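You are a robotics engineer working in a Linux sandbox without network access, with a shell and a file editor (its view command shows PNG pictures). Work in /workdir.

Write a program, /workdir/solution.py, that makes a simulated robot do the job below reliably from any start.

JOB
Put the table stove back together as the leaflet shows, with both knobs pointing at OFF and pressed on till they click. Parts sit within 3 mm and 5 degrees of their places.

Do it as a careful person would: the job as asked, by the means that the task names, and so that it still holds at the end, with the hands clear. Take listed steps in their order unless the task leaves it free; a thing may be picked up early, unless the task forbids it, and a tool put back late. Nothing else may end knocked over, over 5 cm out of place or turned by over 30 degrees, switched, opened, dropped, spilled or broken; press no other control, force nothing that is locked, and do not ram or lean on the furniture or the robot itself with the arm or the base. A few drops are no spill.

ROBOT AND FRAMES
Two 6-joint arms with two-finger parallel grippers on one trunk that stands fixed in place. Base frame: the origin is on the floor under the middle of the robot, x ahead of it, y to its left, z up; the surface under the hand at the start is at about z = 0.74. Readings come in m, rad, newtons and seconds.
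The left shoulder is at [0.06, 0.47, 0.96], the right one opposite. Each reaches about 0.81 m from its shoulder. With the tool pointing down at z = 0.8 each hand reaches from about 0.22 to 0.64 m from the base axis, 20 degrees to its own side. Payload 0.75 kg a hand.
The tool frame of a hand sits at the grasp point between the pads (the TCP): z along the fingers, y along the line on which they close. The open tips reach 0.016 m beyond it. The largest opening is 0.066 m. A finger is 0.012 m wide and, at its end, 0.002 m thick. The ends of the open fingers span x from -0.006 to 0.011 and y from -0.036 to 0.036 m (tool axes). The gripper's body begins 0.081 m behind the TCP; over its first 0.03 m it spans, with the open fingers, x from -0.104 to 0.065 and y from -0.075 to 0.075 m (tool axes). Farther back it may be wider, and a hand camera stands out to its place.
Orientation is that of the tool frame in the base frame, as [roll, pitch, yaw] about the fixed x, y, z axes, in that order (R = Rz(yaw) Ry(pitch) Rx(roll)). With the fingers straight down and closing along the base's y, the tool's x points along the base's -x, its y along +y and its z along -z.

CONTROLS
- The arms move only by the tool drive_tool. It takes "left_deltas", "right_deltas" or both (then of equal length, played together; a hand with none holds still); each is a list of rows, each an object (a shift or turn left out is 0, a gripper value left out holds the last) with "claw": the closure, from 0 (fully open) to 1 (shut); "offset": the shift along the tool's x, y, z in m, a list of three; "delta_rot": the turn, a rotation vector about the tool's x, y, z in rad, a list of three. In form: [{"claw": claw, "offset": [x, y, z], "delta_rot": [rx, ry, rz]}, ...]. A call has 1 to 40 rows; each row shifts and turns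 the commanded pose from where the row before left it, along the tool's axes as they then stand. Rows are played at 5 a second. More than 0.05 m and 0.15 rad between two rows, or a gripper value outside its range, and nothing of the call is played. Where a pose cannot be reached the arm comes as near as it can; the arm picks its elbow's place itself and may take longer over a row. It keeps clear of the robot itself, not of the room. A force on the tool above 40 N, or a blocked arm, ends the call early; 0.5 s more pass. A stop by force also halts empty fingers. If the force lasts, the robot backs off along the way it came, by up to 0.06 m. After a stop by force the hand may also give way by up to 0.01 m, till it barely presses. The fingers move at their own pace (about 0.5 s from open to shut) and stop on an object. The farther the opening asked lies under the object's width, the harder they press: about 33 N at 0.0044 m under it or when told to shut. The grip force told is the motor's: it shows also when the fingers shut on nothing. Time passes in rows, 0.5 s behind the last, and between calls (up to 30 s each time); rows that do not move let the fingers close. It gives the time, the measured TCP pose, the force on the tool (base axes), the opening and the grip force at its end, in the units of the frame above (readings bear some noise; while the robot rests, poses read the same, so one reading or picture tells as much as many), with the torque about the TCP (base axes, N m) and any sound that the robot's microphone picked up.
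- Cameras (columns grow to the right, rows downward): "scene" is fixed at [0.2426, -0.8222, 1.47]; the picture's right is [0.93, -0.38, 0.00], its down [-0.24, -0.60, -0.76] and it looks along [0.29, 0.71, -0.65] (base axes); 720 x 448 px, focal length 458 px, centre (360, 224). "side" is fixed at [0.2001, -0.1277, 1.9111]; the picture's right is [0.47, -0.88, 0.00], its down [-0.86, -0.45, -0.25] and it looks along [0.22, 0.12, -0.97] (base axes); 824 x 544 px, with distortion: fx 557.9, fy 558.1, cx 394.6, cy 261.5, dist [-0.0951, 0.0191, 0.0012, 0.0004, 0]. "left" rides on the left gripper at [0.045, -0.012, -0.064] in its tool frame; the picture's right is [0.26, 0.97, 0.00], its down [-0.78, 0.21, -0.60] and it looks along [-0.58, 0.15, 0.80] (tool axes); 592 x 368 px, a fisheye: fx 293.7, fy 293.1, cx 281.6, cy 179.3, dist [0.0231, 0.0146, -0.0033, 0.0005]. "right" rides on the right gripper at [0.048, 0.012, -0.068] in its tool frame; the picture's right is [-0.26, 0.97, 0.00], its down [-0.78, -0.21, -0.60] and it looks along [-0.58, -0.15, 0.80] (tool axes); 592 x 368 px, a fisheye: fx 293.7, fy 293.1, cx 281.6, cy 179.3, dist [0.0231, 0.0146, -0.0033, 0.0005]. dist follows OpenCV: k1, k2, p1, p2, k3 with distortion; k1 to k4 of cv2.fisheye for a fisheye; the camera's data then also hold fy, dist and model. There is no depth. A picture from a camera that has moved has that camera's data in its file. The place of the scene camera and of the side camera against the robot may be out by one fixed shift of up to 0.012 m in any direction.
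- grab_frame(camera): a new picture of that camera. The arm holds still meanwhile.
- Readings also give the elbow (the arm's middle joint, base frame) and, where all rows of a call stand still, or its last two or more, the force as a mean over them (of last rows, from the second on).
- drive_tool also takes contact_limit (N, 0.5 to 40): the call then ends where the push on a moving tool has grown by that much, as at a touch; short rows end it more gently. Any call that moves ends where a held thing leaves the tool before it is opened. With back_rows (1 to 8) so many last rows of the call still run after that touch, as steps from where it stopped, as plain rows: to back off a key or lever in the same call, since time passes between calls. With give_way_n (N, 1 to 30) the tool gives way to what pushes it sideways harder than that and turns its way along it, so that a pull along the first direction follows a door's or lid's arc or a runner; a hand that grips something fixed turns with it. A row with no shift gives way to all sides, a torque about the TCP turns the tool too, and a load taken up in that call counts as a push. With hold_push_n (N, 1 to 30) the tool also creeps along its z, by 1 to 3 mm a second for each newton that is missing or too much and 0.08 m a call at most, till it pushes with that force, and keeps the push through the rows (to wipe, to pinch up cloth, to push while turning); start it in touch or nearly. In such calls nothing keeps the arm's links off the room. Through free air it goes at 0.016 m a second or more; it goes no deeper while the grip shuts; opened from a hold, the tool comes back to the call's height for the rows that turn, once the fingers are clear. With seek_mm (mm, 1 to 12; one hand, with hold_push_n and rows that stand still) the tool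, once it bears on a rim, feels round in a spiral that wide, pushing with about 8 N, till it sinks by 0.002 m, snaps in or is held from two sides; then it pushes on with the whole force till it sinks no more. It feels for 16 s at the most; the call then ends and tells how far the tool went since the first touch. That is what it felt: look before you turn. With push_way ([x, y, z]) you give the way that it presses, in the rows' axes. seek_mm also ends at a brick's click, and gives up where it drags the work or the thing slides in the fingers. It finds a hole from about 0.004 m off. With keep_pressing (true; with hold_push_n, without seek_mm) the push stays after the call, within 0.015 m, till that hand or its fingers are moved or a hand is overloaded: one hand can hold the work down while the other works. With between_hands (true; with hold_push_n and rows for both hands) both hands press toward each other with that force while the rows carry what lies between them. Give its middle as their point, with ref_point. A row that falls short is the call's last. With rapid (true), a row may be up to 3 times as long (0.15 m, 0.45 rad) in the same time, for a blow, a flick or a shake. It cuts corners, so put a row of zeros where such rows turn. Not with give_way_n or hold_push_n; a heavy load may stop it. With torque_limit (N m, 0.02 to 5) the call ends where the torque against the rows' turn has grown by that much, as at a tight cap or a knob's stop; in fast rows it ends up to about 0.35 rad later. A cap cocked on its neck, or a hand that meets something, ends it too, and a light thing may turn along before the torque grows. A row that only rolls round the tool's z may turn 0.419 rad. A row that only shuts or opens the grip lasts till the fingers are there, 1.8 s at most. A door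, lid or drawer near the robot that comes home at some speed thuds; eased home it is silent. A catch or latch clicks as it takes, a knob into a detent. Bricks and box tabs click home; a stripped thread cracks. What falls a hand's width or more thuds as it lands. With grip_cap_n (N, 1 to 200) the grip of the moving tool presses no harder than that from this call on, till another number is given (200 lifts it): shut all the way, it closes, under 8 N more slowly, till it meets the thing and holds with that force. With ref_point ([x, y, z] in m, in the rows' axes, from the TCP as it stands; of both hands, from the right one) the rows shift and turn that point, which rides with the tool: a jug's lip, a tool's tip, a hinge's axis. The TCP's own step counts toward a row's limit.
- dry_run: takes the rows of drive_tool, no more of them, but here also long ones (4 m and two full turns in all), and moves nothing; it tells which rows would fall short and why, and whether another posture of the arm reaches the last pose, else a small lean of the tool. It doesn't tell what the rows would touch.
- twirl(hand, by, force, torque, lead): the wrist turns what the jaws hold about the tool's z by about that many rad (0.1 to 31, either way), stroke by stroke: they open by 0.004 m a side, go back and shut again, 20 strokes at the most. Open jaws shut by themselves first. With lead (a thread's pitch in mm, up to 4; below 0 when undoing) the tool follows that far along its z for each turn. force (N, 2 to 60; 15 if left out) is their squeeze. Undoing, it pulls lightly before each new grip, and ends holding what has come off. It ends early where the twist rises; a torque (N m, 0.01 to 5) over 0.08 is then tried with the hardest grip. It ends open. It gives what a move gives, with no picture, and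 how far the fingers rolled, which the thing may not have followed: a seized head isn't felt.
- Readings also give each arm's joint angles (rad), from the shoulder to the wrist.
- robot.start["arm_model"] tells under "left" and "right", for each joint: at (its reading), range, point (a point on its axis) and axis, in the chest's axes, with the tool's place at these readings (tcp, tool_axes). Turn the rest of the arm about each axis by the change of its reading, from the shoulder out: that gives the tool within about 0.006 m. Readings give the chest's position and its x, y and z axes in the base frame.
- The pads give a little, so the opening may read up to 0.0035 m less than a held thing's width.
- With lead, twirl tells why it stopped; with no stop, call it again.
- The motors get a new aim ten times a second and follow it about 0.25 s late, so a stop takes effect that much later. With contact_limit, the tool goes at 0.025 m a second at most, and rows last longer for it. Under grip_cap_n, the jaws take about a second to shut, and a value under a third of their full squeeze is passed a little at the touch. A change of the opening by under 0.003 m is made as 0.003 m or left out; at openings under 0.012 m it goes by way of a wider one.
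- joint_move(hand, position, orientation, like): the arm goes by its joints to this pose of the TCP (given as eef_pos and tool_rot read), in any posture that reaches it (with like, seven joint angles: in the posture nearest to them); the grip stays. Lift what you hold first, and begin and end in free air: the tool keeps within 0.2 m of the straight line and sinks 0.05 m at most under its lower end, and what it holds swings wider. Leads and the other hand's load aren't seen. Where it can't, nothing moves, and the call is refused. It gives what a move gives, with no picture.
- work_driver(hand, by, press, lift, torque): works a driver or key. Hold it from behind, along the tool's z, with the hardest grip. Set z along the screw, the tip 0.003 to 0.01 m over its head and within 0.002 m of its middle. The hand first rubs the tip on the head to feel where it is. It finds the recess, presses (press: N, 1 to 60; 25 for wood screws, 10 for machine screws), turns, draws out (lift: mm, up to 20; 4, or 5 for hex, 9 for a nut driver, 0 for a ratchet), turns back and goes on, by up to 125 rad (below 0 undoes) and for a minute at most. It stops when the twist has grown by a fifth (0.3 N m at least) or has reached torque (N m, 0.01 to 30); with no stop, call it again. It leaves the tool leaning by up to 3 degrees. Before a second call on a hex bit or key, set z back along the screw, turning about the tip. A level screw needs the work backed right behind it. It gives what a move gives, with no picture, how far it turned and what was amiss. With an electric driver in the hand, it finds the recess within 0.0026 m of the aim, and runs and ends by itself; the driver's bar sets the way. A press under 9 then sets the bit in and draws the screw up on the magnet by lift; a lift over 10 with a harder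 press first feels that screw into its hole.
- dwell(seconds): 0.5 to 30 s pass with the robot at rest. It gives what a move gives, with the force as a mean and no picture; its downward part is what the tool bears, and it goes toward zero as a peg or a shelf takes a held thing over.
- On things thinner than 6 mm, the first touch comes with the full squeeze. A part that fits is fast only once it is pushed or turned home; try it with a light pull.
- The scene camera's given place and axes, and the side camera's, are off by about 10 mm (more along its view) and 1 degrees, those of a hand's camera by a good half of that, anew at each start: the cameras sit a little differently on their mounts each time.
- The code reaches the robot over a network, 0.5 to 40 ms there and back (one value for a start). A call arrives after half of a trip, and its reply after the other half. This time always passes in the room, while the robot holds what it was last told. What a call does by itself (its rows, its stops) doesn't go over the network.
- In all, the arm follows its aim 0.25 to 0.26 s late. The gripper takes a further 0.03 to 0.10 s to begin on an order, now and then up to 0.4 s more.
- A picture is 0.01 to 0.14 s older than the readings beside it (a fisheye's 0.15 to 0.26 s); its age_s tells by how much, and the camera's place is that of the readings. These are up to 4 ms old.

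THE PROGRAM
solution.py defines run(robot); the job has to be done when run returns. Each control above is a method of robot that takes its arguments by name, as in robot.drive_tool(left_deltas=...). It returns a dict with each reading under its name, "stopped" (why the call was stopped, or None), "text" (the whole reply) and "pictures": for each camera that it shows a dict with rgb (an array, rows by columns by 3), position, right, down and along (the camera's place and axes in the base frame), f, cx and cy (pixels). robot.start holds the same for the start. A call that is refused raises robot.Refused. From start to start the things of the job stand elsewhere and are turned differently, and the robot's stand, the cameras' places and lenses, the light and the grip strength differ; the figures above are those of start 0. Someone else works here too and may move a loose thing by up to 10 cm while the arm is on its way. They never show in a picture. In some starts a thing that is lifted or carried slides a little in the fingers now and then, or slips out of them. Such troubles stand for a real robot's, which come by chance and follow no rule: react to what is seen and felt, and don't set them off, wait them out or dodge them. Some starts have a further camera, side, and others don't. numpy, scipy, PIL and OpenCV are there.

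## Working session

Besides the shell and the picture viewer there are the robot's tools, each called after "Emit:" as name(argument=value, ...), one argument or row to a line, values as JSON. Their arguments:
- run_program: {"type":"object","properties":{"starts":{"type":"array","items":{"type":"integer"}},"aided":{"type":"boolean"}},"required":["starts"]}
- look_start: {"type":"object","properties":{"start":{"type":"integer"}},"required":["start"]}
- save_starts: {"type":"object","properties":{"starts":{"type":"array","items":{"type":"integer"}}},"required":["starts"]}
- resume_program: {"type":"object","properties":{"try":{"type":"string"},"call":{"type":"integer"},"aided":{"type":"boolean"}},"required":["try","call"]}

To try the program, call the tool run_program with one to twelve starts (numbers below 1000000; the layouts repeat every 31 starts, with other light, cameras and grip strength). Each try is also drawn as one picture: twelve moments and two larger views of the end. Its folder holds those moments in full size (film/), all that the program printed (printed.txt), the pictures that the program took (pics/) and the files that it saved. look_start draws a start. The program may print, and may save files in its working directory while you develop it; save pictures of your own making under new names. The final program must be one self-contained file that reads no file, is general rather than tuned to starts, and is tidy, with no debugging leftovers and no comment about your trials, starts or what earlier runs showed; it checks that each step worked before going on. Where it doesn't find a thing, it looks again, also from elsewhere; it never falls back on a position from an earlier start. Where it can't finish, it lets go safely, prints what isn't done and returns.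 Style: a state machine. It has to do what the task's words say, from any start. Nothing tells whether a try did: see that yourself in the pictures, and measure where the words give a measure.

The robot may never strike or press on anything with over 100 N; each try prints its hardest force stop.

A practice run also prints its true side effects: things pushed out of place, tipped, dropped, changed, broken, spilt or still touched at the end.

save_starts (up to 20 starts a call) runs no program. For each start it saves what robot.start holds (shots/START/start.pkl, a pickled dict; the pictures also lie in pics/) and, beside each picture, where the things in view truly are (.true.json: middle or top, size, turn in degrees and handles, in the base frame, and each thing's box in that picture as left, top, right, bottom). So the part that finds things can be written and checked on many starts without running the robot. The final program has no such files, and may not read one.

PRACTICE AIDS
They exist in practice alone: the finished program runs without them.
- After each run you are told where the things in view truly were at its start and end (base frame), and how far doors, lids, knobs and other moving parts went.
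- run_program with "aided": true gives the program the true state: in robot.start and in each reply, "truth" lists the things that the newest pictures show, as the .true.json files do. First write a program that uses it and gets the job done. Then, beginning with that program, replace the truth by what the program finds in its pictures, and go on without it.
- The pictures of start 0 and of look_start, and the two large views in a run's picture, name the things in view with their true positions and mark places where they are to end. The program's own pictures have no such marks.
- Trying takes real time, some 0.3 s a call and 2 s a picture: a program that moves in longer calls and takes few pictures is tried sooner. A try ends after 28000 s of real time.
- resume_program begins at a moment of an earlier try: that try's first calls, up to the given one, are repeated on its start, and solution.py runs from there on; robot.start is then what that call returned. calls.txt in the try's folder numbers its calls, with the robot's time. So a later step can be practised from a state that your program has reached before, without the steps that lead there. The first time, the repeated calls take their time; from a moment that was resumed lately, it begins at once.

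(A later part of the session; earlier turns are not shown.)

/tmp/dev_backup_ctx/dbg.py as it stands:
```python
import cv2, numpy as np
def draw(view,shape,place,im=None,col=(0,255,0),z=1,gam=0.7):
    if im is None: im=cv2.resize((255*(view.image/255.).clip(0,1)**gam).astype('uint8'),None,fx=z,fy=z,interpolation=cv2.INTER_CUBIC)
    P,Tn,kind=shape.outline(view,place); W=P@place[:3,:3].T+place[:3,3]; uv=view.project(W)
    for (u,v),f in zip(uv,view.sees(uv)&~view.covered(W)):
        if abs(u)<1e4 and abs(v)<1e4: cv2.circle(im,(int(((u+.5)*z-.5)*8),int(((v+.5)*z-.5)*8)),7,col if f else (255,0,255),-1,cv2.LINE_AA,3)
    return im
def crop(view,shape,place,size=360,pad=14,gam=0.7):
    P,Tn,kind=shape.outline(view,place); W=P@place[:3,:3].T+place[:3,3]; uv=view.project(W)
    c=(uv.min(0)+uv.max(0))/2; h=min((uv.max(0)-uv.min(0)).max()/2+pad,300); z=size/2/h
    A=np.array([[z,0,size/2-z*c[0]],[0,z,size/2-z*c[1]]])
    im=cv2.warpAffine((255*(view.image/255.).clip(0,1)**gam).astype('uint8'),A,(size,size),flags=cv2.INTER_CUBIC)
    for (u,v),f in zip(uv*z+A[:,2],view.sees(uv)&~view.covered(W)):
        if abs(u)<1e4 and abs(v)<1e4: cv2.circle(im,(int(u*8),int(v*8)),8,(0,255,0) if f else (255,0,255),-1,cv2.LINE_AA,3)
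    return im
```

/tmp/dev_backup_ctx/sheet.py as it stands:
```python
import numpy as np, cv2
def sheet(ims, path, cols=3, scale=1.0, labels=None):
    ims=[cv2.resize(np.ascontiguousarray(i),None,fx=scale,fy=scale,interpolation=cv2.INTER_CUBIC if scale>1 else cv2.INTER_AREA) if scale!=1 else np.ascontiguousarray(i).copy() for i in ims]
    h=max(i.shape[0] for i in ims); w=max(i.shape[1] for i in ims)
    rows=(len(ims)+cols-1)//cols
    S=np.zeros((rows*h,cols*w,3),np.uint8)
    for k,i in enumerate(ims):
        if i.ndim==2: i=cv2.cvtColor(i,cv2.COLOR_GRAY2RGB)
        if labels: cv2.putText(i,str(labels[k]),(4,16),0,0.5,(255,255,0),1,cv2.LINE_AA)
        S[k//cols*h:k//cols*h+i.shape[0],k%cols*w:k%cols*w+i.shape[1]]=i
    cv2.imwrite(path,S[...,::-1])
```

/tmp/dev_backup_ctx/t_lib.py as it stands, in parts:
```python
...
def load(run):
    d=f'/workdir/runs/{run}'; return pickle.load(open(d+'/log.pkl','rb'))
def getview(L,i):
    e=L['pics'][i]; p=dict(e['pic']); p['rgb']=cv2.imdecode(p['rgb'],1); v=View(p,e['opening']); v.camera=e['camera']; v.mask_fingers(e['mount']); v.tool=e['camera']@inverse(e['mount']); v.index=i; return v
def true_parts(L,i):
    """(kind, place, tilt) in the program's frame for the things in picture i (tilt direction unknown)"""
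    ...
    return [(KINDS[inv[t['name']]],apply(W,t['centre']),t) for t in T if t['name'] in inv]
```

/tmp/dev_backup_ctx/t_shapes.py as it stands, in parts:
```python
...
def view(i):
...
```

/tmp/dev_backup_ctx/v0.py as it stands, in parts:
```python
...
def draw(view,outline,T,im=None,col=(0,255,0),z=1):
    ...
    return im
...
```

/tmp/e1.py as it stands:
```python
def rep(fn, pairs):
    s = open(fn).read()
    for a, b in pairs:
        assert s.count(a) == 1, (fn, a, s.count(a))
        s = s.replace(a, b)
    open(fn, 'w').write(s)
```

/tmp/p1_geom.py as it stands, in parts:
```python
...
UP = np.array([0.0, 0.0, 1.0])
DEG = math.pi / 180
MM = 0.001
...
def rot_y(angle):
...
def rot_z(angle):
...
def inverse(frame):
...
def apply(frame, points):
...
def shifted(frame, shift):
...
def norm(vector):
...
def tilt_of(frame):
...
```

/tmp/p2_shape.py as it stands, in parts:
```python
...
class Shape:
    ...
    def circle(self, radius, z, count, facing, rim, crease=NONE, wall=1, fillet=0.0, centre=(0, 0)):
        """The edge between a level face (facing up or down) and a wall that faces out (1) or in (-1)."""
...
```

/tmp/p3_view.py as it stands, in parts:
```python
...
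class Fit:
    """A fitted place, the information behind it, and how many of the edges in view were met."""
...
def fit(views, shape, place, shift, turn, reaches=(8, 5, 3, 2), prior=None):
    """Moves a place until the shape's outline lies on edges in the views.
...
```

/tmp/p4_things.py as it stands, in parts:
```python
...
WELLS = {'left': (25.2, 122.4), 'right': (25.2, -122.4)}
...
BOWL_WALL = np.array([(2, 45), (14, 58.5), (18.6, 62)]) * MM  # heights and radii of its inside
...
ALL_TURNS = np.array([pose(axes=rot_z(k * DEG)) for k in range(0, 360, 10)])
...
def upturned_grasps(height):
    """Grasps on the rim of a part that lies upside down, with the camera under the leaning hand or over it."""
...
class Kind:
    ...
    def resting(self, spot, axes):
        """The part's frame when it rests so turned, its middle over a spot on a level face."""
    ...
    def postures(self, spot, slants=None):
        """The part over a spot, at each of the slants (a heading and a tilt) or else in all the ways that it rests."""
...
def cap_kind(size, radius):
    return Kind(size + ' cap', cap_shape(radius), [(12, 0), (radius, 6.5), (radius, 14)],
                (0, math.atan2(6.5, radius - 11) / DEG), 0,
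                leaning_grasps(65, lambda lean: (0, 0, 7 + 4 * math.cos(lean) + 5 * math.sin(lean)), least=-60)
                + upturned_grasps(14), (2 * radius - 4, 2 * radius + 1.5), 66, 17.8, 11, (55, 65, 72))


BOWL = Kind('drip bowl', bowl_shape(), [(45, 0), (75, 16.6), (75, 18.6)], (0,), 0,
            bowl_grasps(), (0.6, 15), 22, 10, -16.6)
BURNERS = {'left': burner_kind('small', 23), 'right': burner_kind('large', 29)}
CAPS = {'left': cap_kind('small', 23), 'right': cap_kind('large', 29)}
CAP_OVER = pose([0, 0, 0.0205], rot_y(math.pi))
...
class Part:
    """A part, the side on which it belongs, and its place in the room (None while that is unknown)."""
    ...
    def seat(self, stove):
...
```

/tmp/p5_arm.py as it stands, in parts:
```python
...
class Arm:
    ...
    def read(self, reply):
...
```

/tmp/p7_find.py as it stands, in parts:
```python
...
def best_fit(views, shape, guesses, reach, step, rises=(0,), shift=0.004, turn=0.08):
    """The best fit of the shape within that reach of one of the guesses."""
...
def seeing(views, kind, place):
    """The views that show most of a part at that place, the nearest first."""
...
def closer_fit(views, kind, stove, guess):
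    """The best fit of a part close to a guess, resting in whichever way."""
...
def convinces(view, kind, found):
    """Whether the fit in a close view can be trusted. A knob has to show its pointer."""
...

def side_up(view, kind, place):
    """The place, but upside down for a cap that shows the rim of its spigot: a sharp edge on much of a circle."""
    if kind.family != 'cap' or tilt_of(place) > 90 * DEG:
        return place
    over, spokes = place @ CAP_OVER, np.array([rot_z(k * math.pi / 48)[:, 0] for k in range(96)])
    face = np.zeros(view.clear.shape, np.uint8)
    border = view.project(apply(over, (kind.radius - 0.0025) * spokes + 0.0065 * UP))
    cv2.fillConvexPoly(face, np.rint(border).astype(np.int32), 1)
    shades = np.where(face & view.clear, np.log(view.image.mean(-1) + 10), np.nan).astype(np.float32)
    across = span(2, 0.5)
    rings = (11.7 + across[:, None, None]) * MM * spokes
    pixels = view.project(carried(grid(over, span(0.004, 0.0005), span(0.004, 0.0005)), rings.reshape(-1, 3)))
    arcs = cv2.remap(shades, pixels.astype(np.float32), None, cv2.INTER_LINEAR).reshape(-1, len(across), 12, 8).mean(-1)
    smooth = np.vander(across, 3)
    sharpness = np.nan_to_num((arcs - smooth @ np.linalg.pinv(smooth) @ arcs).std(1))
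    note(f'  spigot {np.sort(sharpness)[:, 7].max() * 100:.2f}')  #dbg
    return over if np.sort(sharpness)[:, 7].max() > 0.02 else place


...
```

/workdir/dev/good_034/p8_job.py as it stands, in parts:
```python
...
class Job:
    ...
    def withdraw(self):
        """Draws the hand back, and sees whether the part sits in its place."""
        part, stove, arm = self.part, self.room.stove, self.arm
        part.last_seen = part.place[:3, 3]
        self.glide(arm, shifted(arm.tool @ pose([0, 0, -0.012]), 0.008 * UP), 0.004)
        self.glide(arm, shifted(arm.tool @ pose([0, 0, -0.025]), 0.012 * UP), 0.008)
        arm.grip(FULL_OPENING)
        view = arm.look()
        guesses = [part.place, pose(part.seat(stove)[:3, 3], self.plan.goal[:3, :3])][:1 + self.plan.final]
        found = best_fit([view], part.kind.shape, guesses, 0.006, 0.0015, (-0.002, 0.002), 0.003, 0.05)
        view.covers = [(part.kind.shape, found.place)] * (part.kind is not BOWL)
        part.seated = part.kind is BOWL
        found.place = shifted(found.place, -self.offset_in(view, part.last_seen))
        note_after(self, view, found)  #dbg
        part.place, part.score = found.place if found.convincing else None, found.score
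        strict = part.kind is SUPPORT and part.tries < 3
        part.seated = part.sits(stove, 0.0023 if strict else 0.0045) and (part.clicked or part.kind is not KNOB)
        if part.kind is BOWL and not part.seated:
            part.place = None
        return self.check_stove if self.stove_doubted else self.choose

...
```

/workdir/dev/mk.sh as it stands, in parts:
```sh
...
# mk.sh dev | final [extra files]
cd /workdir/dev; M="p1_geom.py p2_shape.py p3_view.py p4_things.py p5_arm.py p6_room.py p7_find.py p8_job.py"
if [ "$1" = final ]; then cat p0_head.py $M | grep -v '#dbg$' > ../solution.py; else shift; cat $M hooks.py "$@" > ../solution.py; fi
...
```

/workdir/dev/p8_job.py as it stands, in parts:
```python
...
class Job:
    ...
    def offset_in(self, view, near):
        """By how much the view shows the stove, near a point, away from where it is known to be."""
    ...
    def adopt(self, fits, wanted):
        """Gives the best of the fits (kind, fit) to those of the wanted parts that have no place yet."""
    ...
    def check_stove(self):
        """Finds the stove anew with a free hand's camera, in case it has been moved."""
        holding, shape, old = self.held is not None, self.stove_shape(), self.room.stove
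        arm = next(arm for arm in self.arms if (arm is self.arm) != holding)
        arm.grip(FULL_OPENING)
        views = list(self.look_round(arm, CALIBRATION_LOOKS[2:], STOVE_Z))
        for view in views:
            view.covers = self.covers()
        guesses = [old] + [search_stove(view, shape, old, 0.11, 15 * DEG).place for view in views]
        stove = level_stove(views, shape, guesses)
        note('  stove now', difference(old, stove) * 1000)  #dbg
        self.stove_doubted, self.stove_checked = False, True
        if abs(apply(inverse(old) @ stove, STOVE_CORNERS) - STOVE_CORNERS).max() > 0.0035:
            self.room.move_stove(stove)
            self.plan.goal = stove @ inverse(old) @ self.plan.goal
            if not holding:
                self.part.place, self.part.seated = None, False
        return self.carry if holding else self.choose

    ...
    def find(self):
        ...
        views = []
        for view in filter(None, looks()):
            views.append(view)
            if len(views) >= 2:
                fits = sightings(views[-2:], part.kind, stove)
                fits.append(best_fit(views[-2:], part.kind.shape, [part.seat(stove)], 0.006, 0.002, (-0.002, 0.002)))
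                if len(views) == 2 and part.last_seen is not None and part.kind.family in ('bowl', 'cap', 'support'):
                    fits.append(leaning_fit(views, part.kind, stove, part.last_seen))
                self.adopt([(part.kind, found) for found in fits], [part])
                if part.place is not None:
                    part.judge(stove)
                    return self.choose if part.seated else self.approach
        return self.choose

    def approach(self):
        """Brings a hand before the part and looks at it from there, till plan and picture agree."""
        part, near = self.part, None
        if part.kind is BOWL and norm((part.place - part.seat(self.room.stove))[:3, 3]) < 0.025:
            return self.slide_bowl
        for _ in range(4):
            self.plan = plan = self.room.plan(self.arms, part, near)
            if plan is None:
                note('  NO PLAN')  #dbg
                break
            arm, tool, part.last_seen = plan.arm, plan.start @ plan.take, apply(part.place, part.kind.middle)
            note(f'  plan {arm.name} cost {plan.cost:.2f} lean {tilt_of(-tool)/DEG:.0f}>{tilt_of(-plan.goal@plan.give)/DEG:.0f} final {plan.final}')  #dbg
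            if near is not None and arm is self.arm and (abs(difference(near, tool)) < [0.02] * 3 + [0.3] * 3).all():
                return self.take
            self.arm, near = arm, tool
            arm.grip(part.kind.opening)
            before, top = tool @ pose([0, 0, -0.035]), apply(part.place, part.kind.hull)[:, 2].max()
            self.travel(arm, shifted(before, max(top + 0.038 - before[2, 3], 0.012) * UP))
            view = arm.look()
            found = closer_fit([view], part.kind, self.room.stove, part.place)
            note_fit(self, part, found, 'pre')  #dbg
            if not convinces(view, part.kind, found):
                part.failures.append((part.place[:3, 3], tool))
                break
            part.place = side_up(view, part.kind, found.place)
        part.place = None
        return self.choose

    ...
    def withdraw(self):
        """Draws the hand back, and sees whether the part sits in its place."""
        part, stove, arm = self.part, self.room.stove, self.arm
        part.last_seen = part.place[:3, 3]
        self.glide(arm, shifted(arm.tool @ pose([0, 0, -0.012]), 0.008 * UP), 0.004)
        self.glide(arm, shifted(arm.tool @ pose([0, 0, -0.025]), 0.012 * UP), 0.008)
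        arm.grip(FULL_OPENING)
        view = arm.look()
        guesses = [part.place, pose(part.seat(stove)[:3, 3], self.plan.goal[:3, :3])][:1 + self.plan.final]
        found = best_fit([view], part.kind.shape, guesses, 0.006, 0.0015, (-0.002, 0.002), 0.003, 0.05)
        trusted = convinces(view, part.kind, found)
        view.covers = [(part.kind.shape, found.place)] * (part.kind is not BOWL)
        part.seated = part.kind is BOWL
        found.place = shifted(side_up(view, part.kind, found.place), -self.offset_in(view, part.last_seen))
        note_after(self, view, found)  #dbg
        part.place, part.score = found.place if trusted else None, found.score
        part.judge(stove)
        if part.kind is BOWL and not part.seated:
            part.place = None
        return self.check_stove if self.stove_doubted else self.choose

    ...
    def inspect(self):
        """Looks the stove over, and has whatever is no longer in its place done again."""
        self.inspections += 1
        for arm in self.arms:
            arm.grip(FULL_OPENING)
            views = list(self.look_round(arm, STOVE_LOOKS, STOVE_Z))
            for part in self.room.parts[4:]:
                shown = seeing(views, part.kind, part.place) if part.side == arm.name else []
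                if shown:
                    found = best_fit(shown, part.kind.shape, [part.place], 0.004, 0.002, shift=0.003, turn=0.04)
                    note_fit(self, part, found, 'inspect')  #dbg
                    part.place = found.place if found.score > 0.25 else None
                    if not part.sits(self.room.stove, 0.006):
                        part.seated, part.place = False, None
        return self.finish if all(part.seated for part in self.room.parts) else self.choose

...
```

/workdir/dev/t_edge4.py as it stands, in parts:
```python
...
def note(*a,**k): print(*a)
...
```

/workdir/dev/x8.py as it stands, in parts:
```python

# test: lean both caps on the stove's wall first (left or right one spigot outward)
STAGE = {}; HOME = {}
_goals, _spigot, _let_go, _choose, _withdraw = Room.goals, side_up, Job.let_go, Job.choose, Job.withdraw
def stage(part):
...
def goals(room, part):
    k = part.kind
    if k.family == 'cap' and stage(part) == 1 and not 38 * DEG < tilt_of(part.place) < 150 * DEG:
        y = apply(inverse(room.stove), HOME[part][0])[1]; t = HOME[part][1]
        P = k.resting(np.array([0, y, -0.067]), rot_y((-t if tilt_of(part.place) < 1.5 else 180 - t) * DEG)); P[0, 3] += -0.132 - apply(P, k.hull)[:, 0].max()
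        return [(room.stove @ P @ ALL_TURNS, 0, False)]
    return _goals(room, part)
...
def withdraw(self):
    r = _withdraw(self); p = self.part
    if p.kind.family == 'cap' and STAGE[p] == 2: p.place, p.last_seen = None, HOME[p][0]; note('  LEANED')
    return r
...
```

```bash
cd /workdir/dev; export OMP_NUM_THREADS=1; python - <<'E'
exec(open('/tmp/e1.py').read())
rep('p4_things.py',[("+ upturned_grasps(14), (2 * radius - 4, 2 * radius + 1.5), 66, 17.8, 11, (55, 65, 72))",
"+ upturned_grasps(14), (2 * radius - 4, 2 * radius + 1.5), min(2 * radius + 10, 66), 17.8, 11,\n                (55, 65, 72))")])
E
cat > t_cb4.py <<'E'
from t_lib import *
import t_lib; t_lib.note=lambda *a,**k:None
def fit_in_bowl(views, kind, stove, flip):
    guesses = []
    for well, heading in itertools.product(WELLS.values(), np.arange(0, 360, 20) * DEG):
        spot = apply(stove, [*np.array(well) * MM, BOWL.seat + 0.002]) - (kind.radius + 0.018) * rot_z(heading)[:, 0]
        guesses += kind.postures(spot, [(heading, 20 * DEG)])
    if flip: guesses=[g@CAP_OVER for g in guesses]
    guesses=[g for g in guesses if seeing(views,kind,g)]
    if not guesses: return Fit(np.eye(4))
    return best_fit(views, kind.shape, guesses, 0.006, 0.002, (-0.003, 0.002), turn=0.15)
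ims=[]
for run,side,n0 in (('040_start13','left',59),('040_start7','left',59),('040_start7','right',85),('043_start8','left',49),('043_start5','right',63)):
  L=load(run); kind=CAPS[side]; stove=L['pics'][n0]['stove']; c,t=[(c,t) for k,c,t in true_parts(L,n0) if k is kind][0]
  print(run,apply(inverse(stove),c)*1000,t['tilt'])
  fm=lambda f:(round(float(f.score),2),round(f.quality,2),round(norm(apply(f.place,kind.middle)-c)*1000),round(tilt_of(f.place)/DEG))
  covers=[(BURNERS[s].shape,Part(BURNERS[s],s).seat(stove)) for s in WELLS]
  for a in (0,1,7,8):
    views=[getview(L,i) for i in (n0+a,n0+a+1)]
    o=f'  {a}'
    for cov in (0,1):
        for v in views: v.covers=covers*cov
        for flip in (0,1):
            f=fit_in_bowl(views,kind,stove,flip); o+=f' c{cov}f{flip} {fm(f)}'
    print(o,flush=True)
E
python t_cb4.py
```

```text
040_start13 [-11.5 101.   -4. ] 14
  0 c0f0 (0.52, 0.57, 1, 14) c0f1 (0.51, 0.59, 7, 167) c1f0 (0.54, 0.6, 1, 14) c1f1 (0.53, 0.61, 7, 167)
  1 c0f0 (0.57, 0.63, 3, 16) c0f1 (0.71, 0.81, 8, 164) c1f0 (0.57, 0.63, 3, 16) c1f1 (0.71, 0.81, 8, 164)
  7 c0f0 (0.53, 0.59, 1, 14) c0f1 (0.51, 0.59, 6, 167) c1f0 (0.54, 0.6, 1, 14) c1f1 (0.5, 0.58, 6, 167)
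  8 c0f0 (0.49, 0.54, 1, 15) c0f1 (0.55, 0.63, 6, 166) c1f0 (0.51, 0.56, 1, 15) c1f1 (0.57, 0.66, 6, 166)
040_start7 [-11.5 113.   -2. ] 162
  0 c0f0 (0.44, 0.49, 7, 14) c0f1 (0.55, 0.62, 1, 168) c1f0 (0.43, 0.48, 7, 14) c1f1 (0.54, 0.62, 1, 168)
  1 c0f0 (0.51, 0.56, 5, 20) c0f1 (0.66, 0.75, 2, 160) c1f0 (0.53, 0.58, 5, 20) c1f1 (0.69, 0.8, 2, 160)
  7 c0f0 (0.57, 0.65, 9, 21) c0f1 (0.71, 0.84, 2, 159) c1f0 (0.57, 0.66, 5, 21) c1f1 (0.71, 0.84, 2, 159)
  8 c0f0 (0.42, 0.77, 9, 20) c0f1 (0.5, 1.0, 2, 161) c1f0 (0.42, 0.77, 9, 20) c1f1 (0.49, 1.0, 2, 161)
040_start7 [  -6.5 -163.    10. ] 20
  0 c0f0 (0.44, 0.49, 270, 18) c0f1 (0.62, 0.71, 270, 163) c1f0 (0.45, 0.5, 271, 17) c1f1 (0.63, 0.74, 268, 164)
  1 c0f0 (0.47, 0.51, 5, 10) c0f1 (0.49, 0.56, 2, 170) c1f0 (0.53, 0.59, 4, 12) c1f1 (0.56, 0.66, 2, 168)
  7 c0f0 (0.28, 0.45, 294, 28) c0f1 (0.32, 0.56, 294, 153) c1f0 (0.31, 0.5, 294, 28) c1f1 (0.33, 0.59, 294, 153)
  8 c0f0 (0.35, 0.39, 282, 26) c0f1 (0.49, 0.57, 283, 154) c1f0 (0.31, 0.35, 283, 25) c1f1 (0.43, 0.5, 86, 159)
043_start8 [-143.5   97.   -56. ] 164
  0 c0f0 (0.12, 0.36, 178, 26) c0f1 (0.3, 0.63, 143, 163) c1f0 (0.13, 0.38, 178, 26) c1f1 (0.3, 0.63, 143, 163)
  1 c0f0 (0.31, 0.44, 146, 17) c0f1 (0.38, 0.61, 143, 163) c1f0 (0.3, 0.45, 139, 18) c1f1 (0.38, 0.61, 143, 163)
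  7 c0f0 (0.13, 0.34, 217, 17) c0f1 (0.25, 0.38, 144, 162) c1f0 (0.1, 0.44, 246, 21) c1f1 (0.25, 0.38, 144, 162)
  8 c0f0 (0.36, 0.66, 270, 21) c0f1 (0.43, 0.87, 276, 160) c1f0 (0.36, 0.66, 270, 21) c1f1 (0.43, 0.87, 272, 159)
043_start5 [-149.5  -90.   -54. ] 163
  0 c0f0 (0.32, 0.41, 233, 21) c0f1 (0.36, 0.57, 149, 160) c1f0 (0.36, 0.47, 235, 22) c1f1 (0.37, 0.48, 234, 157)
  1 c0f0 (0.32, 0.42, 232, 18) c0f1 (0.31, 0.55, 270, 162) c1f0 (0.33, 0.53, 237, 19) c1f1 (0.31, 0.49, 239, 161)
  7 c0f0 (0.41, 0.71, 230, 23) c0f1 (0.37, 0.63, 241, 158) c1f0 (0.41, 0.71, 230, 23) c1f1 (0.35, 0.6, 242, 159)
  8 c0f0 (0.33, 0.54, 235, 23) c0f1 (0.32, 0.53, 250, 158) c1f0 (0.33, 0.54, 235, 23) c1f1 (0.32, 0.78, 326, 164)
```

```bash
cd /workdir/dev; export OMP_NUM_THREADS=1; python - <<'E'
exec(open('/tmp/e1.py').read())
rep('p7_find.py',[
('''def side_up(view, kind, place):
    """The place, but upside down for a cap that shows the rim of its spigot: a sharp edge on much of a circle."""
    if kind.family != 'cap' or tilt_of(place) > 90 * DEG:
        return place
    over, spokes = place @ CAP_OVER, np.array([rot_z(k * math.pi / 48)[:, 0] for k in range(96)])
''','''def fit_in_bowl(views, kind, stove):
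    """The best fit of a cap that lies in a bowl beside the burner, by the edges that it shows either way up."""
    guesses = []
    for well, heading in itertools.product(WELLS.values(), np.arange(0, 360, 20) * DEG):
        floor = apply(stove, [*np.array(well) * MM, BOWL.seat + BOWL_WALL[0, 0]])
        guesses += kind.postures(floor - (kind.radius + 0.018) * rot_z(heading)[:, 0], [(heading, 20 * DEG)])
    found = best_fit(views, kind.shape, guesses @ CAP_OVER, 0.006, 0.002, (-0.003, 0.002), turn=0.15)
    found.place = found.place @ CAP_OVER
    return found


def side_up(view, kind, found):
    """The fit, but upside down for a cap that shows the rim of its spigot: a sharp edge on much of a circle."""
    if kind.family != 'cap' or tilt_of(found.place) > 90 * DEG:
        return found
    over, spokes = found.place @ CAP_OVER, np.array([rot_z(k * math.pi / 48)[:, 0] for k in range(96)])
'''),
("    return over if np.sort(sharpness)[:, 7].max() > 0.02 else place\n",
 "    return fit([view], kind.shape, over, 0.002, 0.05, (3, 2)) if np.sort(sharpness)[:, 7].max() > 0.02 else found\n")])
rep('p8_job.py',[
('''                self.adopt([(part.kind, found) for found in fits], [part])
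''','''                if part.kind.family == 'cap':
                    fits.append(fit_in_bowl(views[-2:], part.kind, stove))
                self.adopt([(part.kind, found) for found in fits], [part])
'''),
('''            found = closer_fit([view], part.kind, self.room.stove, part.place)
''','''            view.covers = self.covers()
            found = side_up(view, part.kind, closer_fit([view], part.kind, self.room.stove, part.place))
'''),
("            part.place = side_up(view, part.kind, found.place)\n","            part.place = found.place\n"),
('''        trusted = convinces(view, part.kind, found)
''','''        found = side_up(view, part.kind, found)
        trusted = convinces(view, part.kind, found)
'''),
("shifted(side_up(view, part.kind, found.place), -self.offset_in(view, part.last_seen))","shifted(found.place, -self.offset_in(view, part.last_seen))"),
])
s=open('x8.py').read()
s=s.replace('''def side_up(view, kind, place):
    if kind.family == 'cap' and stage(JOB[0].part) == 0 and tilt_of(place) < 1.5: return place @ CAP_OVER
    return _spigot(view, kind, place)''','''def side_up(view, kind, found):
    if kind.family == 'cap' and stage(JOB[0].part) == 0 and tilt_of(found.place) < 1.5:
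        found.place = found.place @ CAP_OVER; return found
    return _spigot(view, kind, found)''')
open('x8.py','w').write(s)
a=s.index("        y = apply(inverse(room.stove), HOME"); b=s.index("        return [(room.stove @ P @ ALL_TURNS")
s=s[:a]+'''        h = (180 + (HOME[part][1] - 60) * 6) * DEG; t = 25 * DEG
        spot = np.array([*WELLS[part.side], 0]) * MM + (k.radius + 0.023) * rot_z(h)[:, 0] + 0.002 * UP
        P = k.resting(spot, rot_z(h + math.pi) @ rot_y(t if tilt_of(part.place) < 1.5 else t + math.pi))
'''+s[b:]
s=s.replace("p.place, p.last_seen = None, HOME[p][0]; note('  LEANED')","p.place = None; note('  LEANED')").replace("lean both caps on the stove's wall first (left or right one spigot outward)","drop both caps into their bowls first (one of them upside down)")
open('x9.py','w').write(s)
E
cat x9.py | head -20; ./mk.sh dev x9.py
```

```text
# test: drop both caps into their bowls first (one of them upside down)
STAGE = {}; HOME = {}
_goals, _spigot, _let_go, _choose, _withdraw = Room.goals, side_up, Job.let_go, Job.choose, Job.withdraw
def stage(part):
    if part not in STAGE:
        n = int(abs(JOB[0].room.stove[0, 3]) * 1e6)
        STAGE[part] = (n + (part.side == 'left')) % 2; HOME[part] = apply(part.place, part.kind.middle), 48 + n % 25
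    return STAGE[part]
def goals(room, part):
    k = part.kind
    if k.family == 'cap' and stage(part) == 1 and not 38 * DEG < tilt_of(part.place) < 150 * DEG:
        h = (180 + (HOME[part][1] - 60) * 6) * DEG; t = 25 * DEG
        spot = np.array([*WELLS[part.side], 0]) * MM + (k.radius + 0.023) * rot_z(h)[:, 0] + 0.002 * UP
        P = k.resting(spot, rot_z(h + math.pi) @ rot_y(t if tilt_of(part.place) < 1.5 else t + math.pi))
        return [(room.stove @ P @ ALL_TURNS, 0, False)]
    return _goals(room, part)
Room.goals = goals
def side_up(view, kind, found):
    if kind.family == 'cap' and stage(JOB[0].part) == 0 and tilt_of(found.place) < 1.5:
```

Emit:
run_program(
  starts=[22,13,26,5],
  aided=true,
)

```text
start 22: the program ran to its end; ended at 817 s after 509 calls; force stops 0; side effects: none; picture: runs/046_start22/film.png
truly, at the start (base frame, m): table stove middle [0.51, 0.1, 0.782], turned -90.0 degrees; drip bowl middle [0.383, 0.531, 0.757], turned -36.0 degrees; pan support middle [0.598, 0.545, 0.766], turned -92.0 degrees; small burner middle [0.314, 0.291, 0.768], turned -119.0 degrees; small burner cap middle [0.304, 0.191, 0.755], turned -88.0 degrees; drip bowl middle [0.328, -0.333, 0.757], turned -145.0 degrees; pan support middle [0.59, -0.242, 0.767], turned 93.0 degrees; large burner middle [0.317, -0.143, 0.765], turned -53.0 degrees; large burner cap middle [0.311, 0.011, 0.755], turned -88.0 degrees; stove knob middle [0.306, 0.132, 0.762], turned -123.0 degrees; stove knob middle [0.309, 0.07, 0.762], turned -53.0 degrees; narrow white board middle [0.307, 0.101, 0.744], turned -88.0 degrees; long white board middle [0.478, 0.476, 0.744], turned -92.0 degrees; long grey board middle [0.466, -0.258, 0.744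], turned -90.0 degrees
truly, at the end (base frame, m): table stove middle [0.51, 0.1, 0.782], turned -90.0 degrees; drip bowl middle [0.534, 0.223, 0.8], turned -125.0 degrees; pan support middle [0.599, 0.545, 0.766], turned -92.0 degrees; small burner middle [0.536, 0.222, 0.805], turned -156.0 degrees; small burner cap middle [0.535, 0.223, 0.826], turned 11.0 degrees; drip bowl middle [0.534, -0.02, 0.8], turned 95.0 degrees; pan support middle [0.59, -0.242, 0.767], turned 93.0 degrees; large burner middle [0.536, -0.022, 0.805], turned 55.0 degrees; large burner cap middle [0.535, -0.022, 0.826], turned -4.0 degrees; stove knob middle [0.306, 0.132, 0.762], turned -123.0 degrees; stove knob middle [0.309, 0.07, 0.762], turned -53.0 degrees; long grey board middle [0.466, -0.258, 0.744], turned -90.0 degrees; stove leaflet middle [0.779, 0.097, 0.873], turned -92.0 degrees; narrow white board middle [0.307, 0.101, 0.744], turned -88.0 degrees; long white board middle [0.48, 0.477, 0.744], turned -92.0 degrees; white cake box right front ear middle [0.361, 0.749, 0.741], turned to -0.0 degrees (shut 90.0, open 0.0)
truly, parts that move: white cake box right side turns from 90 (shut) to 0 (open) degrees: -0 at the start, -0 to -0 on the way, -0 at the end; white cake box right back ear turns from 90 (shut) to 0 (open) degrees: 0 at the start, 0 to 0 on the way, 0 at the end; white cake box right front ear turns from 90 (shut) to 0 (open) degrees: -0 at the start, -0 to -0 on the way, -0 at the end; white cake box right lid wing turns from 90 (shut) to 0 (open) degrees: 0 at the start, 0 to 0 on the way, 0 at the end
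tries [1, 1, 1, 1, 3, 2, 0, 0, 0, 0] cpu 117

start 13: the program ran to its end; ended at 981 s after 643 calls; force stops 4, the hardest at 43 N; side effects: none; picture: runs/046_start13/film.png
truly, at the start (base frame, m): table stove middle [0.56, 0.0, 0.782], turned -90.0 degrees; drip bowl middle [0.402, 0.391, 0.757], turned -83.0 degrees; pan support middle [0.606, 0.478, 0.767], turned -78.0 degrees; small burner middle [0.358, 0.215, 0.768], turned -6.0 degrees; small burner cap middle [0.355, 0.096, 0.755], turned -91.0 degrees; drip bowl middle [0.371, -0.377, 0.757], turned 97.0 degrees; pan support middle [0.598, -0.365, 0.767], turned -45.0 degrees; large burner middle [0.338, -0.186, 0.768], turned 170.0 degrees; large burner cap middle [0.353, -0.084, 0.755], turned -91.0 degrees; stove knob middle [0.354, 0.037, 0.762], turned -126.0 degrees; stove knob middle [0.354, -0.025, 0.762], turned -56.0 degrees; narrow white board middle [0.354, 0.006, 0.744], turned -91.0 degrees; long grey board middle [0.51, -0.365, 0.744], turned -90.0 degrees; long white board middle [0.501, 0.404, 0.744], turned -83.0 degrees
truly, at the end (base frame, m): table stove middle [0.56, 0.0, 0.782], turned -90.0 degrees; drip bowl middle [0.584, 0.123, 0.8], turned -34.0 degrees; pan support middle [0.606, 0.478, 0.767], turned -78.0 degrees; small burner middle [0.586, 0.122, 0.805], turned 42.0 degrees; small burner cap middle [0.586, 0.122, 0.826], turned -89.0 degrees; drip bowl middle [0.587, -0.121, 0.8], turned 66.0 degrees; pan support middle [0.598, -0.365, 0.767], turned -45.0 degrees; large burner middle [0.586, -0.122, 0.805], turned 118.0 degrees; large burner cap middle [0.357, -0.074, 0.755], turned -90.0 degrees; stove knob middle [0.354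, 0.037, 0.762], turned -126.0 degrees; stove knob middle [0.354, -0.025, 0.762], turned -56.0 degrees; long white board middle [0.501, 0.404, 0.744], turned -83.0 degrees; white cake box right front ear middle [0.411, 0.65, 0.741], turned to -0.0 degrees (shut 90.0, open 0.0); long grey board middle [0.51, -0.365, 0.744], turned -90.0 degrees; white cake box right side middle [0.518, 0.65, 0.741], turned to -0.0 degrees (shut 90.0, open 0.0); white cake box inner wall middle [0.358, 0.76, 0.741], turned to -0.0 degrees (shut 90.0, open 0.0)
truly, parts that move: white cake box right side turns from 90 (shut) to 0 (open) degrees: -0 at the start, -0 to -0 on the way, -0 at the end; white cake box right back ear turns from 90 (shut) to 0 (open) degrees: 0 at the start, 0 to 0 on the way, 0 at the end; white cake box right front ear turns from 90 (shut) to 0 (open) degrees: -0 at the start, -0 to -0 on the way, -0 at the end; white cake box inner wall turns from 90 (shut) to 0 (open) degrees: -0 at the start, -0 to -0 on the way, -0 at the end; white cake box front wall turns from 90 (shut) to 0 (open) degrees: -0 at the start, -0 to -0 on the way, -0 at the end
left small cap: the grip missed
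left small cap: the grip missed
not done: the right large cap is not in its place
not done: the left pan support is not in its place
not done: the right pan support is not in its place
not done: the left knob is not in its place
not done: the right knob is not in its place
tries [1, 1, 1, 1, 5, 9, 0, 0, 0, 0] cpu 128

start 26: the program ran to its end; ended at 865 s after 550 calls; force stops 0; side effects: none; picture: runs/046_start26/film.png
truly, at the start (base frame, m): table stove middle [0.51, 0.0, 0.782], turned -90.0 degrees; drip bowl middle [0.347, 0.43, 0.757], turned -171.0 degrees; pan support middle [0.64, 0.411, 0.767], turned 50.0 degrees; small burner middle [0.308, 0.247, 0.762], turned -168.0 degrees; small burner cap middle [0.316, 0.093, 0.755], turned -93.0 degrees; drip bowl middle [0.36, -0.365, 0.757], turned -90.0 degrees; pan support middle [0.548, -0.365, 0.767], turned -45.0 degrees; large burner middle [0.323, -0.24, 0.76], turned -161.0 degrees; large burner cap middle [0.295, -0.138, 0.755], turned -172.0 degrees; stove knob middle [0.313, 0.034, 0.762], turned -128.0 degrees; stove knob middle [0.31, -0.028, 0.762], turned -58.0 degrees; narrow white board middle [0.311, 0.003, 0.744], turned -93.0 degrees; long grey board middle [0.46, -0.365, 0.744], turned -90.0 degrees; long white board middle [0.481, 0.388, 0.744], turned -84.0 degrees
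truly, at the end (base frame, m): table stove middle [0.51, 0.0, 0.782], turned -90.0 degrees; drip bowl middle [0.534, 0.122, 0.8], turned -66.0 degrees; pan support middle [0.64, 0.411, 0.767], turned 50.0 degrees; small burner middle [0.536, 0.122, 0.805], turned 8.0 degrees; small burner cap middle [0.499, 0.108, 0.803], turned -1.0 degrees; drip bowl middle [0.535, -0.123, 0.8], turned -116.0 degrees; pan support middle [0.548, -0.365, 0.767], turned -45.0 degrees; large burner middle [0.537, -0.122, 0.805], turned 169.0 degrees; large burner cap middle [0.295, -0.138, 0.755], turned -172.0 degrees; stove knob middle [0.313, 0.034, 0.762], turned -128.0 degrees; stove knob middle [0.31, -0.028, 0.762], turned -58.0 degrees; long grey board middle [0.46, -0.365, 0.744], turned -90.0 degrees; white cake box right front ear middle [0.361, 0.649, 0.741], turned to -0.0 degrees (shut 90.0, open 0.0); long white board middle [0.481, 0.388, 0.744], turned -84.0 degrees; white cake box right side middle [0.468, 0.649, 0.741], turned to -0.0 degrees (shut 90.0, open 0.0); white cake box inner wall middle [0.308, 0.76, 0.741], turned to -0.0 degrees (shut 90.0, open 0.0)
truly, parts that move: white cake box right side turns from 90 (shut) to 0 (open) degrees: -0 at the start, -0 to -0 on the way, -0 at the end; white cake box right front ear turns from 90 (shut) to 0 (open) degrees: -0 at the start, -0 to -0 on the way, -0 at the end; white cake box inner wall turns from 90 (shut) to 0 (open) degrees: -0 at the start, -0 to -0 on the way, -0 at the end; white cake box right back ear turns from 90 (shut) to 0 (open) degrees: 0 at the start, 0 to 0 on the way, 0 at the end; white cake box front wall turns from 90 (shut) to 0 (open) degrees: -0 at the start, -0 to -0 on the way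, -0 at the end
left small cap: the grip missed
not done: the left small cap is not in its place
not done: the right large cap is not in its place
not done: the left pan support is not in its place
not done: the right pan support is not in its place
not done: the left knob is not in its place
not done: the right knob is not in its place
tries [1, 1, 1, 1, 9, 0, 0, 0, 0, 0] cpu 141

start 5: the program ran to its end; ended at 911 s after 585 calls; force stops 2, the hardest at 48 N; side effects: none; picture: runs/046_start5/film.png
truly, at the start (base frame, m): table stove middle [0.56, 0.0, 0.782], turned -90.0 degrees; drip bowl middle [0.405, 0.395, 0.757], turned -87.0 degrees; pan support middle [0.637, 0.466, 0.766], turned -17.0 degrees; small burner middle [0.361, 0.196, 0.768], turned 83.0 degrees; small burner cap middle [0.348, 0.127, 0.755], turned -84.0 degrees; drip bowl middle [0.373, -0.428, 0.757], turned 179.0 degrees; pan support middle [0.598, -0.365, 0.767], turned -45.0 degrees; large burner middle [0.345, -0.237, 0.763], turned -11.0 degrees; large burner cap middle [0.365, -0.09, 0.755], turned -90.0 degrees; stove knob middle [0.365, 0.031, 0.762], turned -125.0 degrees; stove knob middle [0.365, -0.031, 0.762], turned -55.0 degrees; narrow white board middle [0.365, 0.0, 0.744], turned -90.0 degrees; long white board middle [0.505, 0.4, 0.744], turned -87.0 degrees
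truly, at the end (base frame, m): table stove middle [0.572, -0.001, 0.782], turned -88.0 degrees; drip bowl middle [0.592, 0.122, 0.8], turned -72.0 degrees; pan support middle [0.637, 0.466, 0.766], turned -17.0 degrees; small burner middle [0.593, 0.122, 0.805], turned 53.0 degrees; small burner cap middle [0.593, 0.122, 0.826], turned -158.0 degrees; drip bowl middle [0.603, -0.12, 0.8], turned 69.0 degrees; pan support middle [0.598, -0.365, 0.767], turned -45.0 degrees; large burner middle [0.603, -0.122, 0.805], turned 114.0 degrees; large burner cap middle [0.603, -0.122, 0.826], turned -114.0 degrees; stove knob middle [0.365, 0.031, 0.762], turned -125.0 degrees; stove knob middle [0.365, -0.031, 0.762], turned -55.0 degrees; stove leaflet middle [0.826, 0.024, 0.873], turned -89.0 degrees; long grey board middle [0.51, -0.365, 0.744], turned -90.0 degrees; narrow white board middle [0.365, 0.0, 0.744], turned -90.0 degrees; long white board middle [0.505, 0.4, 0.744], turned -87.0 degrees; white cake box right front ear middle [0.411, 0.649, 0.741], turned to -0.0 degrees (shut 90.0, open 0.0)
truly, parts that move: white cake box right side turns from 90 (shut) to 0 (open) degrees: -0 at the start, -0 to -0 on the way, -0 at the end; white cake box right back ear turns from 90 (shut) to 0 (open) degrees: 0 at the start, 0 to 0 on the way, 0 at the end; white cake box right front ear turns from 90 (shut) to 0 (open) degrees: -0 at the start, -0 to -0 on the way, -0 at the end; white cake box inner wall turns from 90 (shut) to 0 (open) degrees: -0 at the start, -0 to -0 on the way, -0 at the end; white cake box wall top turns from 90 (shut) to 0 (open) degrees: -0 at the start, -0 to -0 on the way, -0 at the end
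tries [2, 1, 1, 1, 2, 3, 0, 0, 0, 0] cpu 124
```

```bash
cd /workdir/dev; for s in 13 26; do echo == $s; awk '/LEANED/{f=1} f' ../runs/046_start$s/notes.txt | grep -v -E ' (choose|approach|carry|let_go|withdraw|set_down) |stove q|rest' | sed -E 's/^ *[0-9]+ //; s/ +/ /g; s/\[ /[/g; s/ \]/]/g' | cut -c1-170 | head -70; done; grep -B3 LEANED ../runs/046_start{13,26}/notes.txt | grep after | cut -c1-200
```

```text
== 13
p48 LEANED
p48 find left small cap
p50 adopt left small cap s0.71 q0.81/84 at [0.8 154.1 -5.9] tilt 19
p50 plan left cost 0.91 lean 12>30 final True
p51 spigot 4.81
p51 pre left small cap s0.40 q0.52/27 at [-0.9 154.1 4.4] tilt 162 moved [-1.6 -0. 10.3]
p51 plan left cost 2.03 lean 28>63 final False
p51 take left small cap
p51 closed 22.4 33 [-0.9 -0.1 -0.8]
p51 TROUBLE the grip missed
p51 recover left small cap
p51 find left small cap
p53 adopt left small cap s0.59 q0.67/70 at [0.2 154.5 -7.] tilt 15
p53 plan left cost 1.55 lean 11>25 final True
p54 spigot 4.98
p54 pre left small cap s0.45 q0.58/30 at [-1.2 154.3 3.3] tilt 165 moved [-1.5 -0.1 10.4]
p54 plan left cost 2.85 lean 37>63 final False
p55 pre left small cap s0.42 q0.54/28 at [-11.3 149.1 7.9] tilt 160 moved [-10. -5.3 4.5]
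p55 plan left cost 2.56 lean 35>63 final False
p55 take left small cap
p55 closed 0.0 26 [0.2 0.3 -0.3]
p55 TROUBLE the grip missed
p55 recover left small cap
p55 find left small cap
p57 adopt left small cap s0.59 q0.67/70 at [2.4 155.2 -7.5] tilt 14
p57 plan left cost 1.51 lean 11>25 final True
p58 spigot 5.30
p58 pre left small cap s0.43 q0.56/29 at [0.4 156. 3.8] tilt 166 moved [-2. 0.8 11.2]
p58 plan left cost 2.87 lean 32>63 final False
p59 pre left small cap s0.40 q0.52/27 at [3.4 155.5 0.3] tilt 165 moved [3. -0.4 -3.5]
p59 plan left cost 2.75 lean 33>63 final False
p59 take left small cap
p59 closed 44.5 33 [-0.1 -0.1 0.8]
p60 load w 44.5 q0.31/13 [-1.9 0.5 1.6 -1. 9.7] TRUE [0.4 -0.7 0.1] tilt 161 yaw -56 z 87
p61 load w 44.5 q0.69/25 [-0.5 0.7 -2.1 -3.6 -3.8] TRUE [1. -3.1 -1.9] tilt 68 yaw 70 z 25
p61 down [0.3 0.6 -0.8] (-0.8,-1.3,1.0)F4
p62 spigot 0.11
p62 after q0.04/2 [-6. -5.4 -1.1] tilt 71.6 yaw 80.2 TRUE [5. 16. -15.] tilt 0 yaw 51 z 0
p62 find left small cap
p64 adopt left small cap s0.81 q0.90/132 at [-68.4 185.6 6.2] tilt 1
p64 plan left cost 0.49 lean 20>20 final True
p65 spigot 0.41
p65 pre left small cap s0.79 q0.96/68 at [-68.7 185.8 6.4] tilt 0 moved [-0.3 0.1 0.2]
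p65 plan left cost 0.47 lean 20>20 final True
p65 take left small cap
p65 closed 44.5 33 [0.7 0.1 1.1]
p66 load w 44.5 q0.88/49 [0.1 0.4 0. 7.5 0.1] TRUE [2.1 0.2 0.8] tilt 2 yaw 52 z 41
p67 load w 44.5 q0.89/50 [0.7 -0.6 -0.1 -1.8 -8.2] TRUE [0.7 -0.5 0.4] tilt 0 yaw 1 z 33
p67 down [0. -0.2 0.3] (1.1,-0.5,6.3)F3 (1.2,-0.5,2.4)F4
p68 spigot 0.43
p68 after q0.93/67 [1. -0.5 -0.6] tilt 0.8 yaw -30.0 TRUE [0.8 -0.4 -0.] tilt 0 yaw 1 z 11
p68 plan right cost 0.28 lean 20>29 final False
p69 spigot 0.28
p69 pre right large cap s0.58 q0.70/49 at [-207.5 -84.6 -54.] tilt 0 moved [-0.1 -0.3 0.2]
p69 plan right cost 0.28 lean 20>29 final False
p69 take right large cap
p69 closed 56.8 33 [0. 0.1 -1.]
p70 load w 56.8 q0.69/40 [0.7 0. 0.4 1. -3.6] TRUE [0.5 1.3 1.3] tilt 1 yaw 0 z -17
p71 load w 56.8 q0.79/46 [0.1 -0.4 -0.4 -3.8 -7.4] TRUE [1.1 0.7 0.5] tilt 25 yaw -45 z 15
p71 !! right stopped in row 3 (right hand): the force on the tool passed its limit at 40 N (the readings are from after the stop); the commanded pose is now the measured 
p71 down [-2.6 -4.7 -12.8] (1.7,3.8,15.5)F4 (-1.3,1.9,15.5)F7
p71 lift_off right large cap
p72 load w 56.8 q0.75/44 [-0. -0.1 -0.4 -1.3 0.4] TRUE [0.8 0.8 0.2] tilt 26 yaw -45 z 16
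p72 !! right stopped in row 3 (right hand): the force on the tool passed its limit at 43 N (the readings are from after the stop); the commanded pose is now the measured 
p72 down [-4.8 -3.4 -12.7] (2.2,1.5,15.6)F3 (1.3,1.3,15.5)F5
p72 lift_off right large cap
p73 load w 56.8 q0.79/46 [0.1 0.1 0.2 -0.8 -2.] TRUE [1.2 0.9 0.] tilt 26 yaw -45 z 17
p73 !! right stopped in row 2 (right hand): the force on the tool passed its limit at 40 N (the readings are from after the stop); the commanded pose is now the measured 
p73 down [-3.7 -3.4 -12.9] (2.1,2.0,15.6)F4 (1.7,1.5,15.3)F6
p73 lift_off right large cap
== 26
p47 LEANED
p47 find left small cap
p51 adopt left small cap s0.62 q0.71/74 at [-6. 97.3 -5.1] tilt 15
p51 plan left cost 0.85 lean 6>20 final True
p52 spigot 2.30
p52 pre left small cap s0.25 q0.33/16 at [-11.9 93.8 14.] tilt 150 moved [-5.9 -3.5 19.1]
p52 find left small cap
p56 adopt left small cap s0.66 q0.75/78 at [-14. 99.1 -1.5] tilt 15
p56 plan left cost 0.65 lean 13>15 final True
p57 spigot 0.89
p57 pre left small cap s0.33 q0.41/26 at [-10.9 98.9 2.2] tilt 9 moved [3.1 -0.2 3.7]
p57 find left small cap
p61 adopt left small cap s0.65 q0.74/77 at [-16.4 99.1 -0.5] tilt 15
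p61 plan left cost 1.34 lean 26>30 final True
p62 spigot 0.73
p62 pre left small cap s0.42 q0.51/35 at [-12.2 100.1 -0.6] tilt 10 moved [4.2 1. -0.2]
p62 plan left cost 1.51 lean 26>30 final True
p62 take left small cap
p62 closed 0.0 22 [-0.1 0.1 -0.5]
p62 TROUBLE the grip missed
p62 recover left small cap
p62 find left small cap
p66 adopt left small cap s0.72 q0.83/86 at [-14.4 108.7 -3.7] tilt 13
p66 plan left cost 1.75 lean 28>40 final True
p67 spigot 0.67
p67 pre left small cap s0.40 q0.49/35 at [-19.3 106.5 0.9] tilt 11 moved [-4.9 -2.2 4.6]
p67 find left small cap
p71 adopt left small cap s0.73 q0.84/87 at [-15.5 108.8 -3.3] tilt 13
p71 plan left cost 1.55 lean 3>15 final True
p72 spigot 3.42
p72 pre left small cap s0.33 q0.42/22 at [-19.8 107.2 14.1] tilt 148 moved [-4.4 -1.6 17.4]
p72 find left small cap
p76 adopt left small cap s0.74 q0.85/88 at [-15. 108.7 -3.4] tilt 13
p76 plan left cost 1.48 lean 6>10 final True
p77 spigot 1.85
p77 pre left small cap s0.34 q0.41/28 at [-16.2 110.7 8.7] tilt 29 moved [-1.1 2. 12.1]
p77 find left small cap
p89 adopt left small cap s0.42 q0.58/46 at [-3.1 -127.8 -3.9] tilt 14
p89 plan right cost 3.27 lean 36>50 final True
p90 spigot 0.00
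p90 pre left small cap s0.12 q0.28/16 at [-9.1 -137.7 12.3] tilt 32 moved [-6.1 -9.8 16.3]
p90 finish left small cap
../runs/046_start13/notes.txt-  546 p48   after q0.60/31 [-3.5 -1.8  3.8] tilt 150.3 yaw -60.6 TRUE [  4.8  -7.6 -18.1] tilt 158 yaw -67 z -17
../runs/046_start26/notes.txt-  534 p47   after q0.40/6 [-3.9  4.7  5.4] tilt 24.6 yaw -18.2 TRUE [  4.    5.4 -18.4] tilt 13 yaw 83 z -19
```

```bash
cd /workdir/dev; export OMP_NUM_THREADS=1; cat > t_cb5.py <<'E'
from t_lib import *
ims=[]
for run,ns in (('046_start13',(51,54,55,59)),('046_start26',(52,57,62,67,72,77))):
  L=load(run); kind=CAPS['left']
  for n in ns:
    v=getview(L,n); k=[k for k in L['keeps'] if k['pic']==n and k['tag']=='pre'][0]
    c=[c for kk,c,t in true_parts(L,n) if kk is kind]
    if c: print(n,(apply(k['place'],kind.middle)-c[0])*1000)
    if n in (51,52): ims.append(cv2.resize(draw(v,kind.shape,k['place'])[:,110:478],(300,300)))
    ims.append(crop(v,kind.shape,k['place'],300,35))
cv2.imwrite('/tmp/a.png',np.vstack([np.hstack(ims[i:i+4]) for i in range(0,len(ims),4)])[...,::-1])
E
python t_cb5.py
```

```text
51 [-3.4  2.1  4.4]
54 [-3.7  2.3  5.3]
55 [-13.8  -3.    9.9]
59 [-0.1  2.5  2.3]
52 [-6.4 -3.2 19. ]
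57 [-5.4  1.9  7.2]
62 [-6.7  3.2  4.4]
67 [-7.8 -1.4  5.9]
72 [-8.3 -0.8 19.1]
77 [-4.6  2.8 13.7]
```

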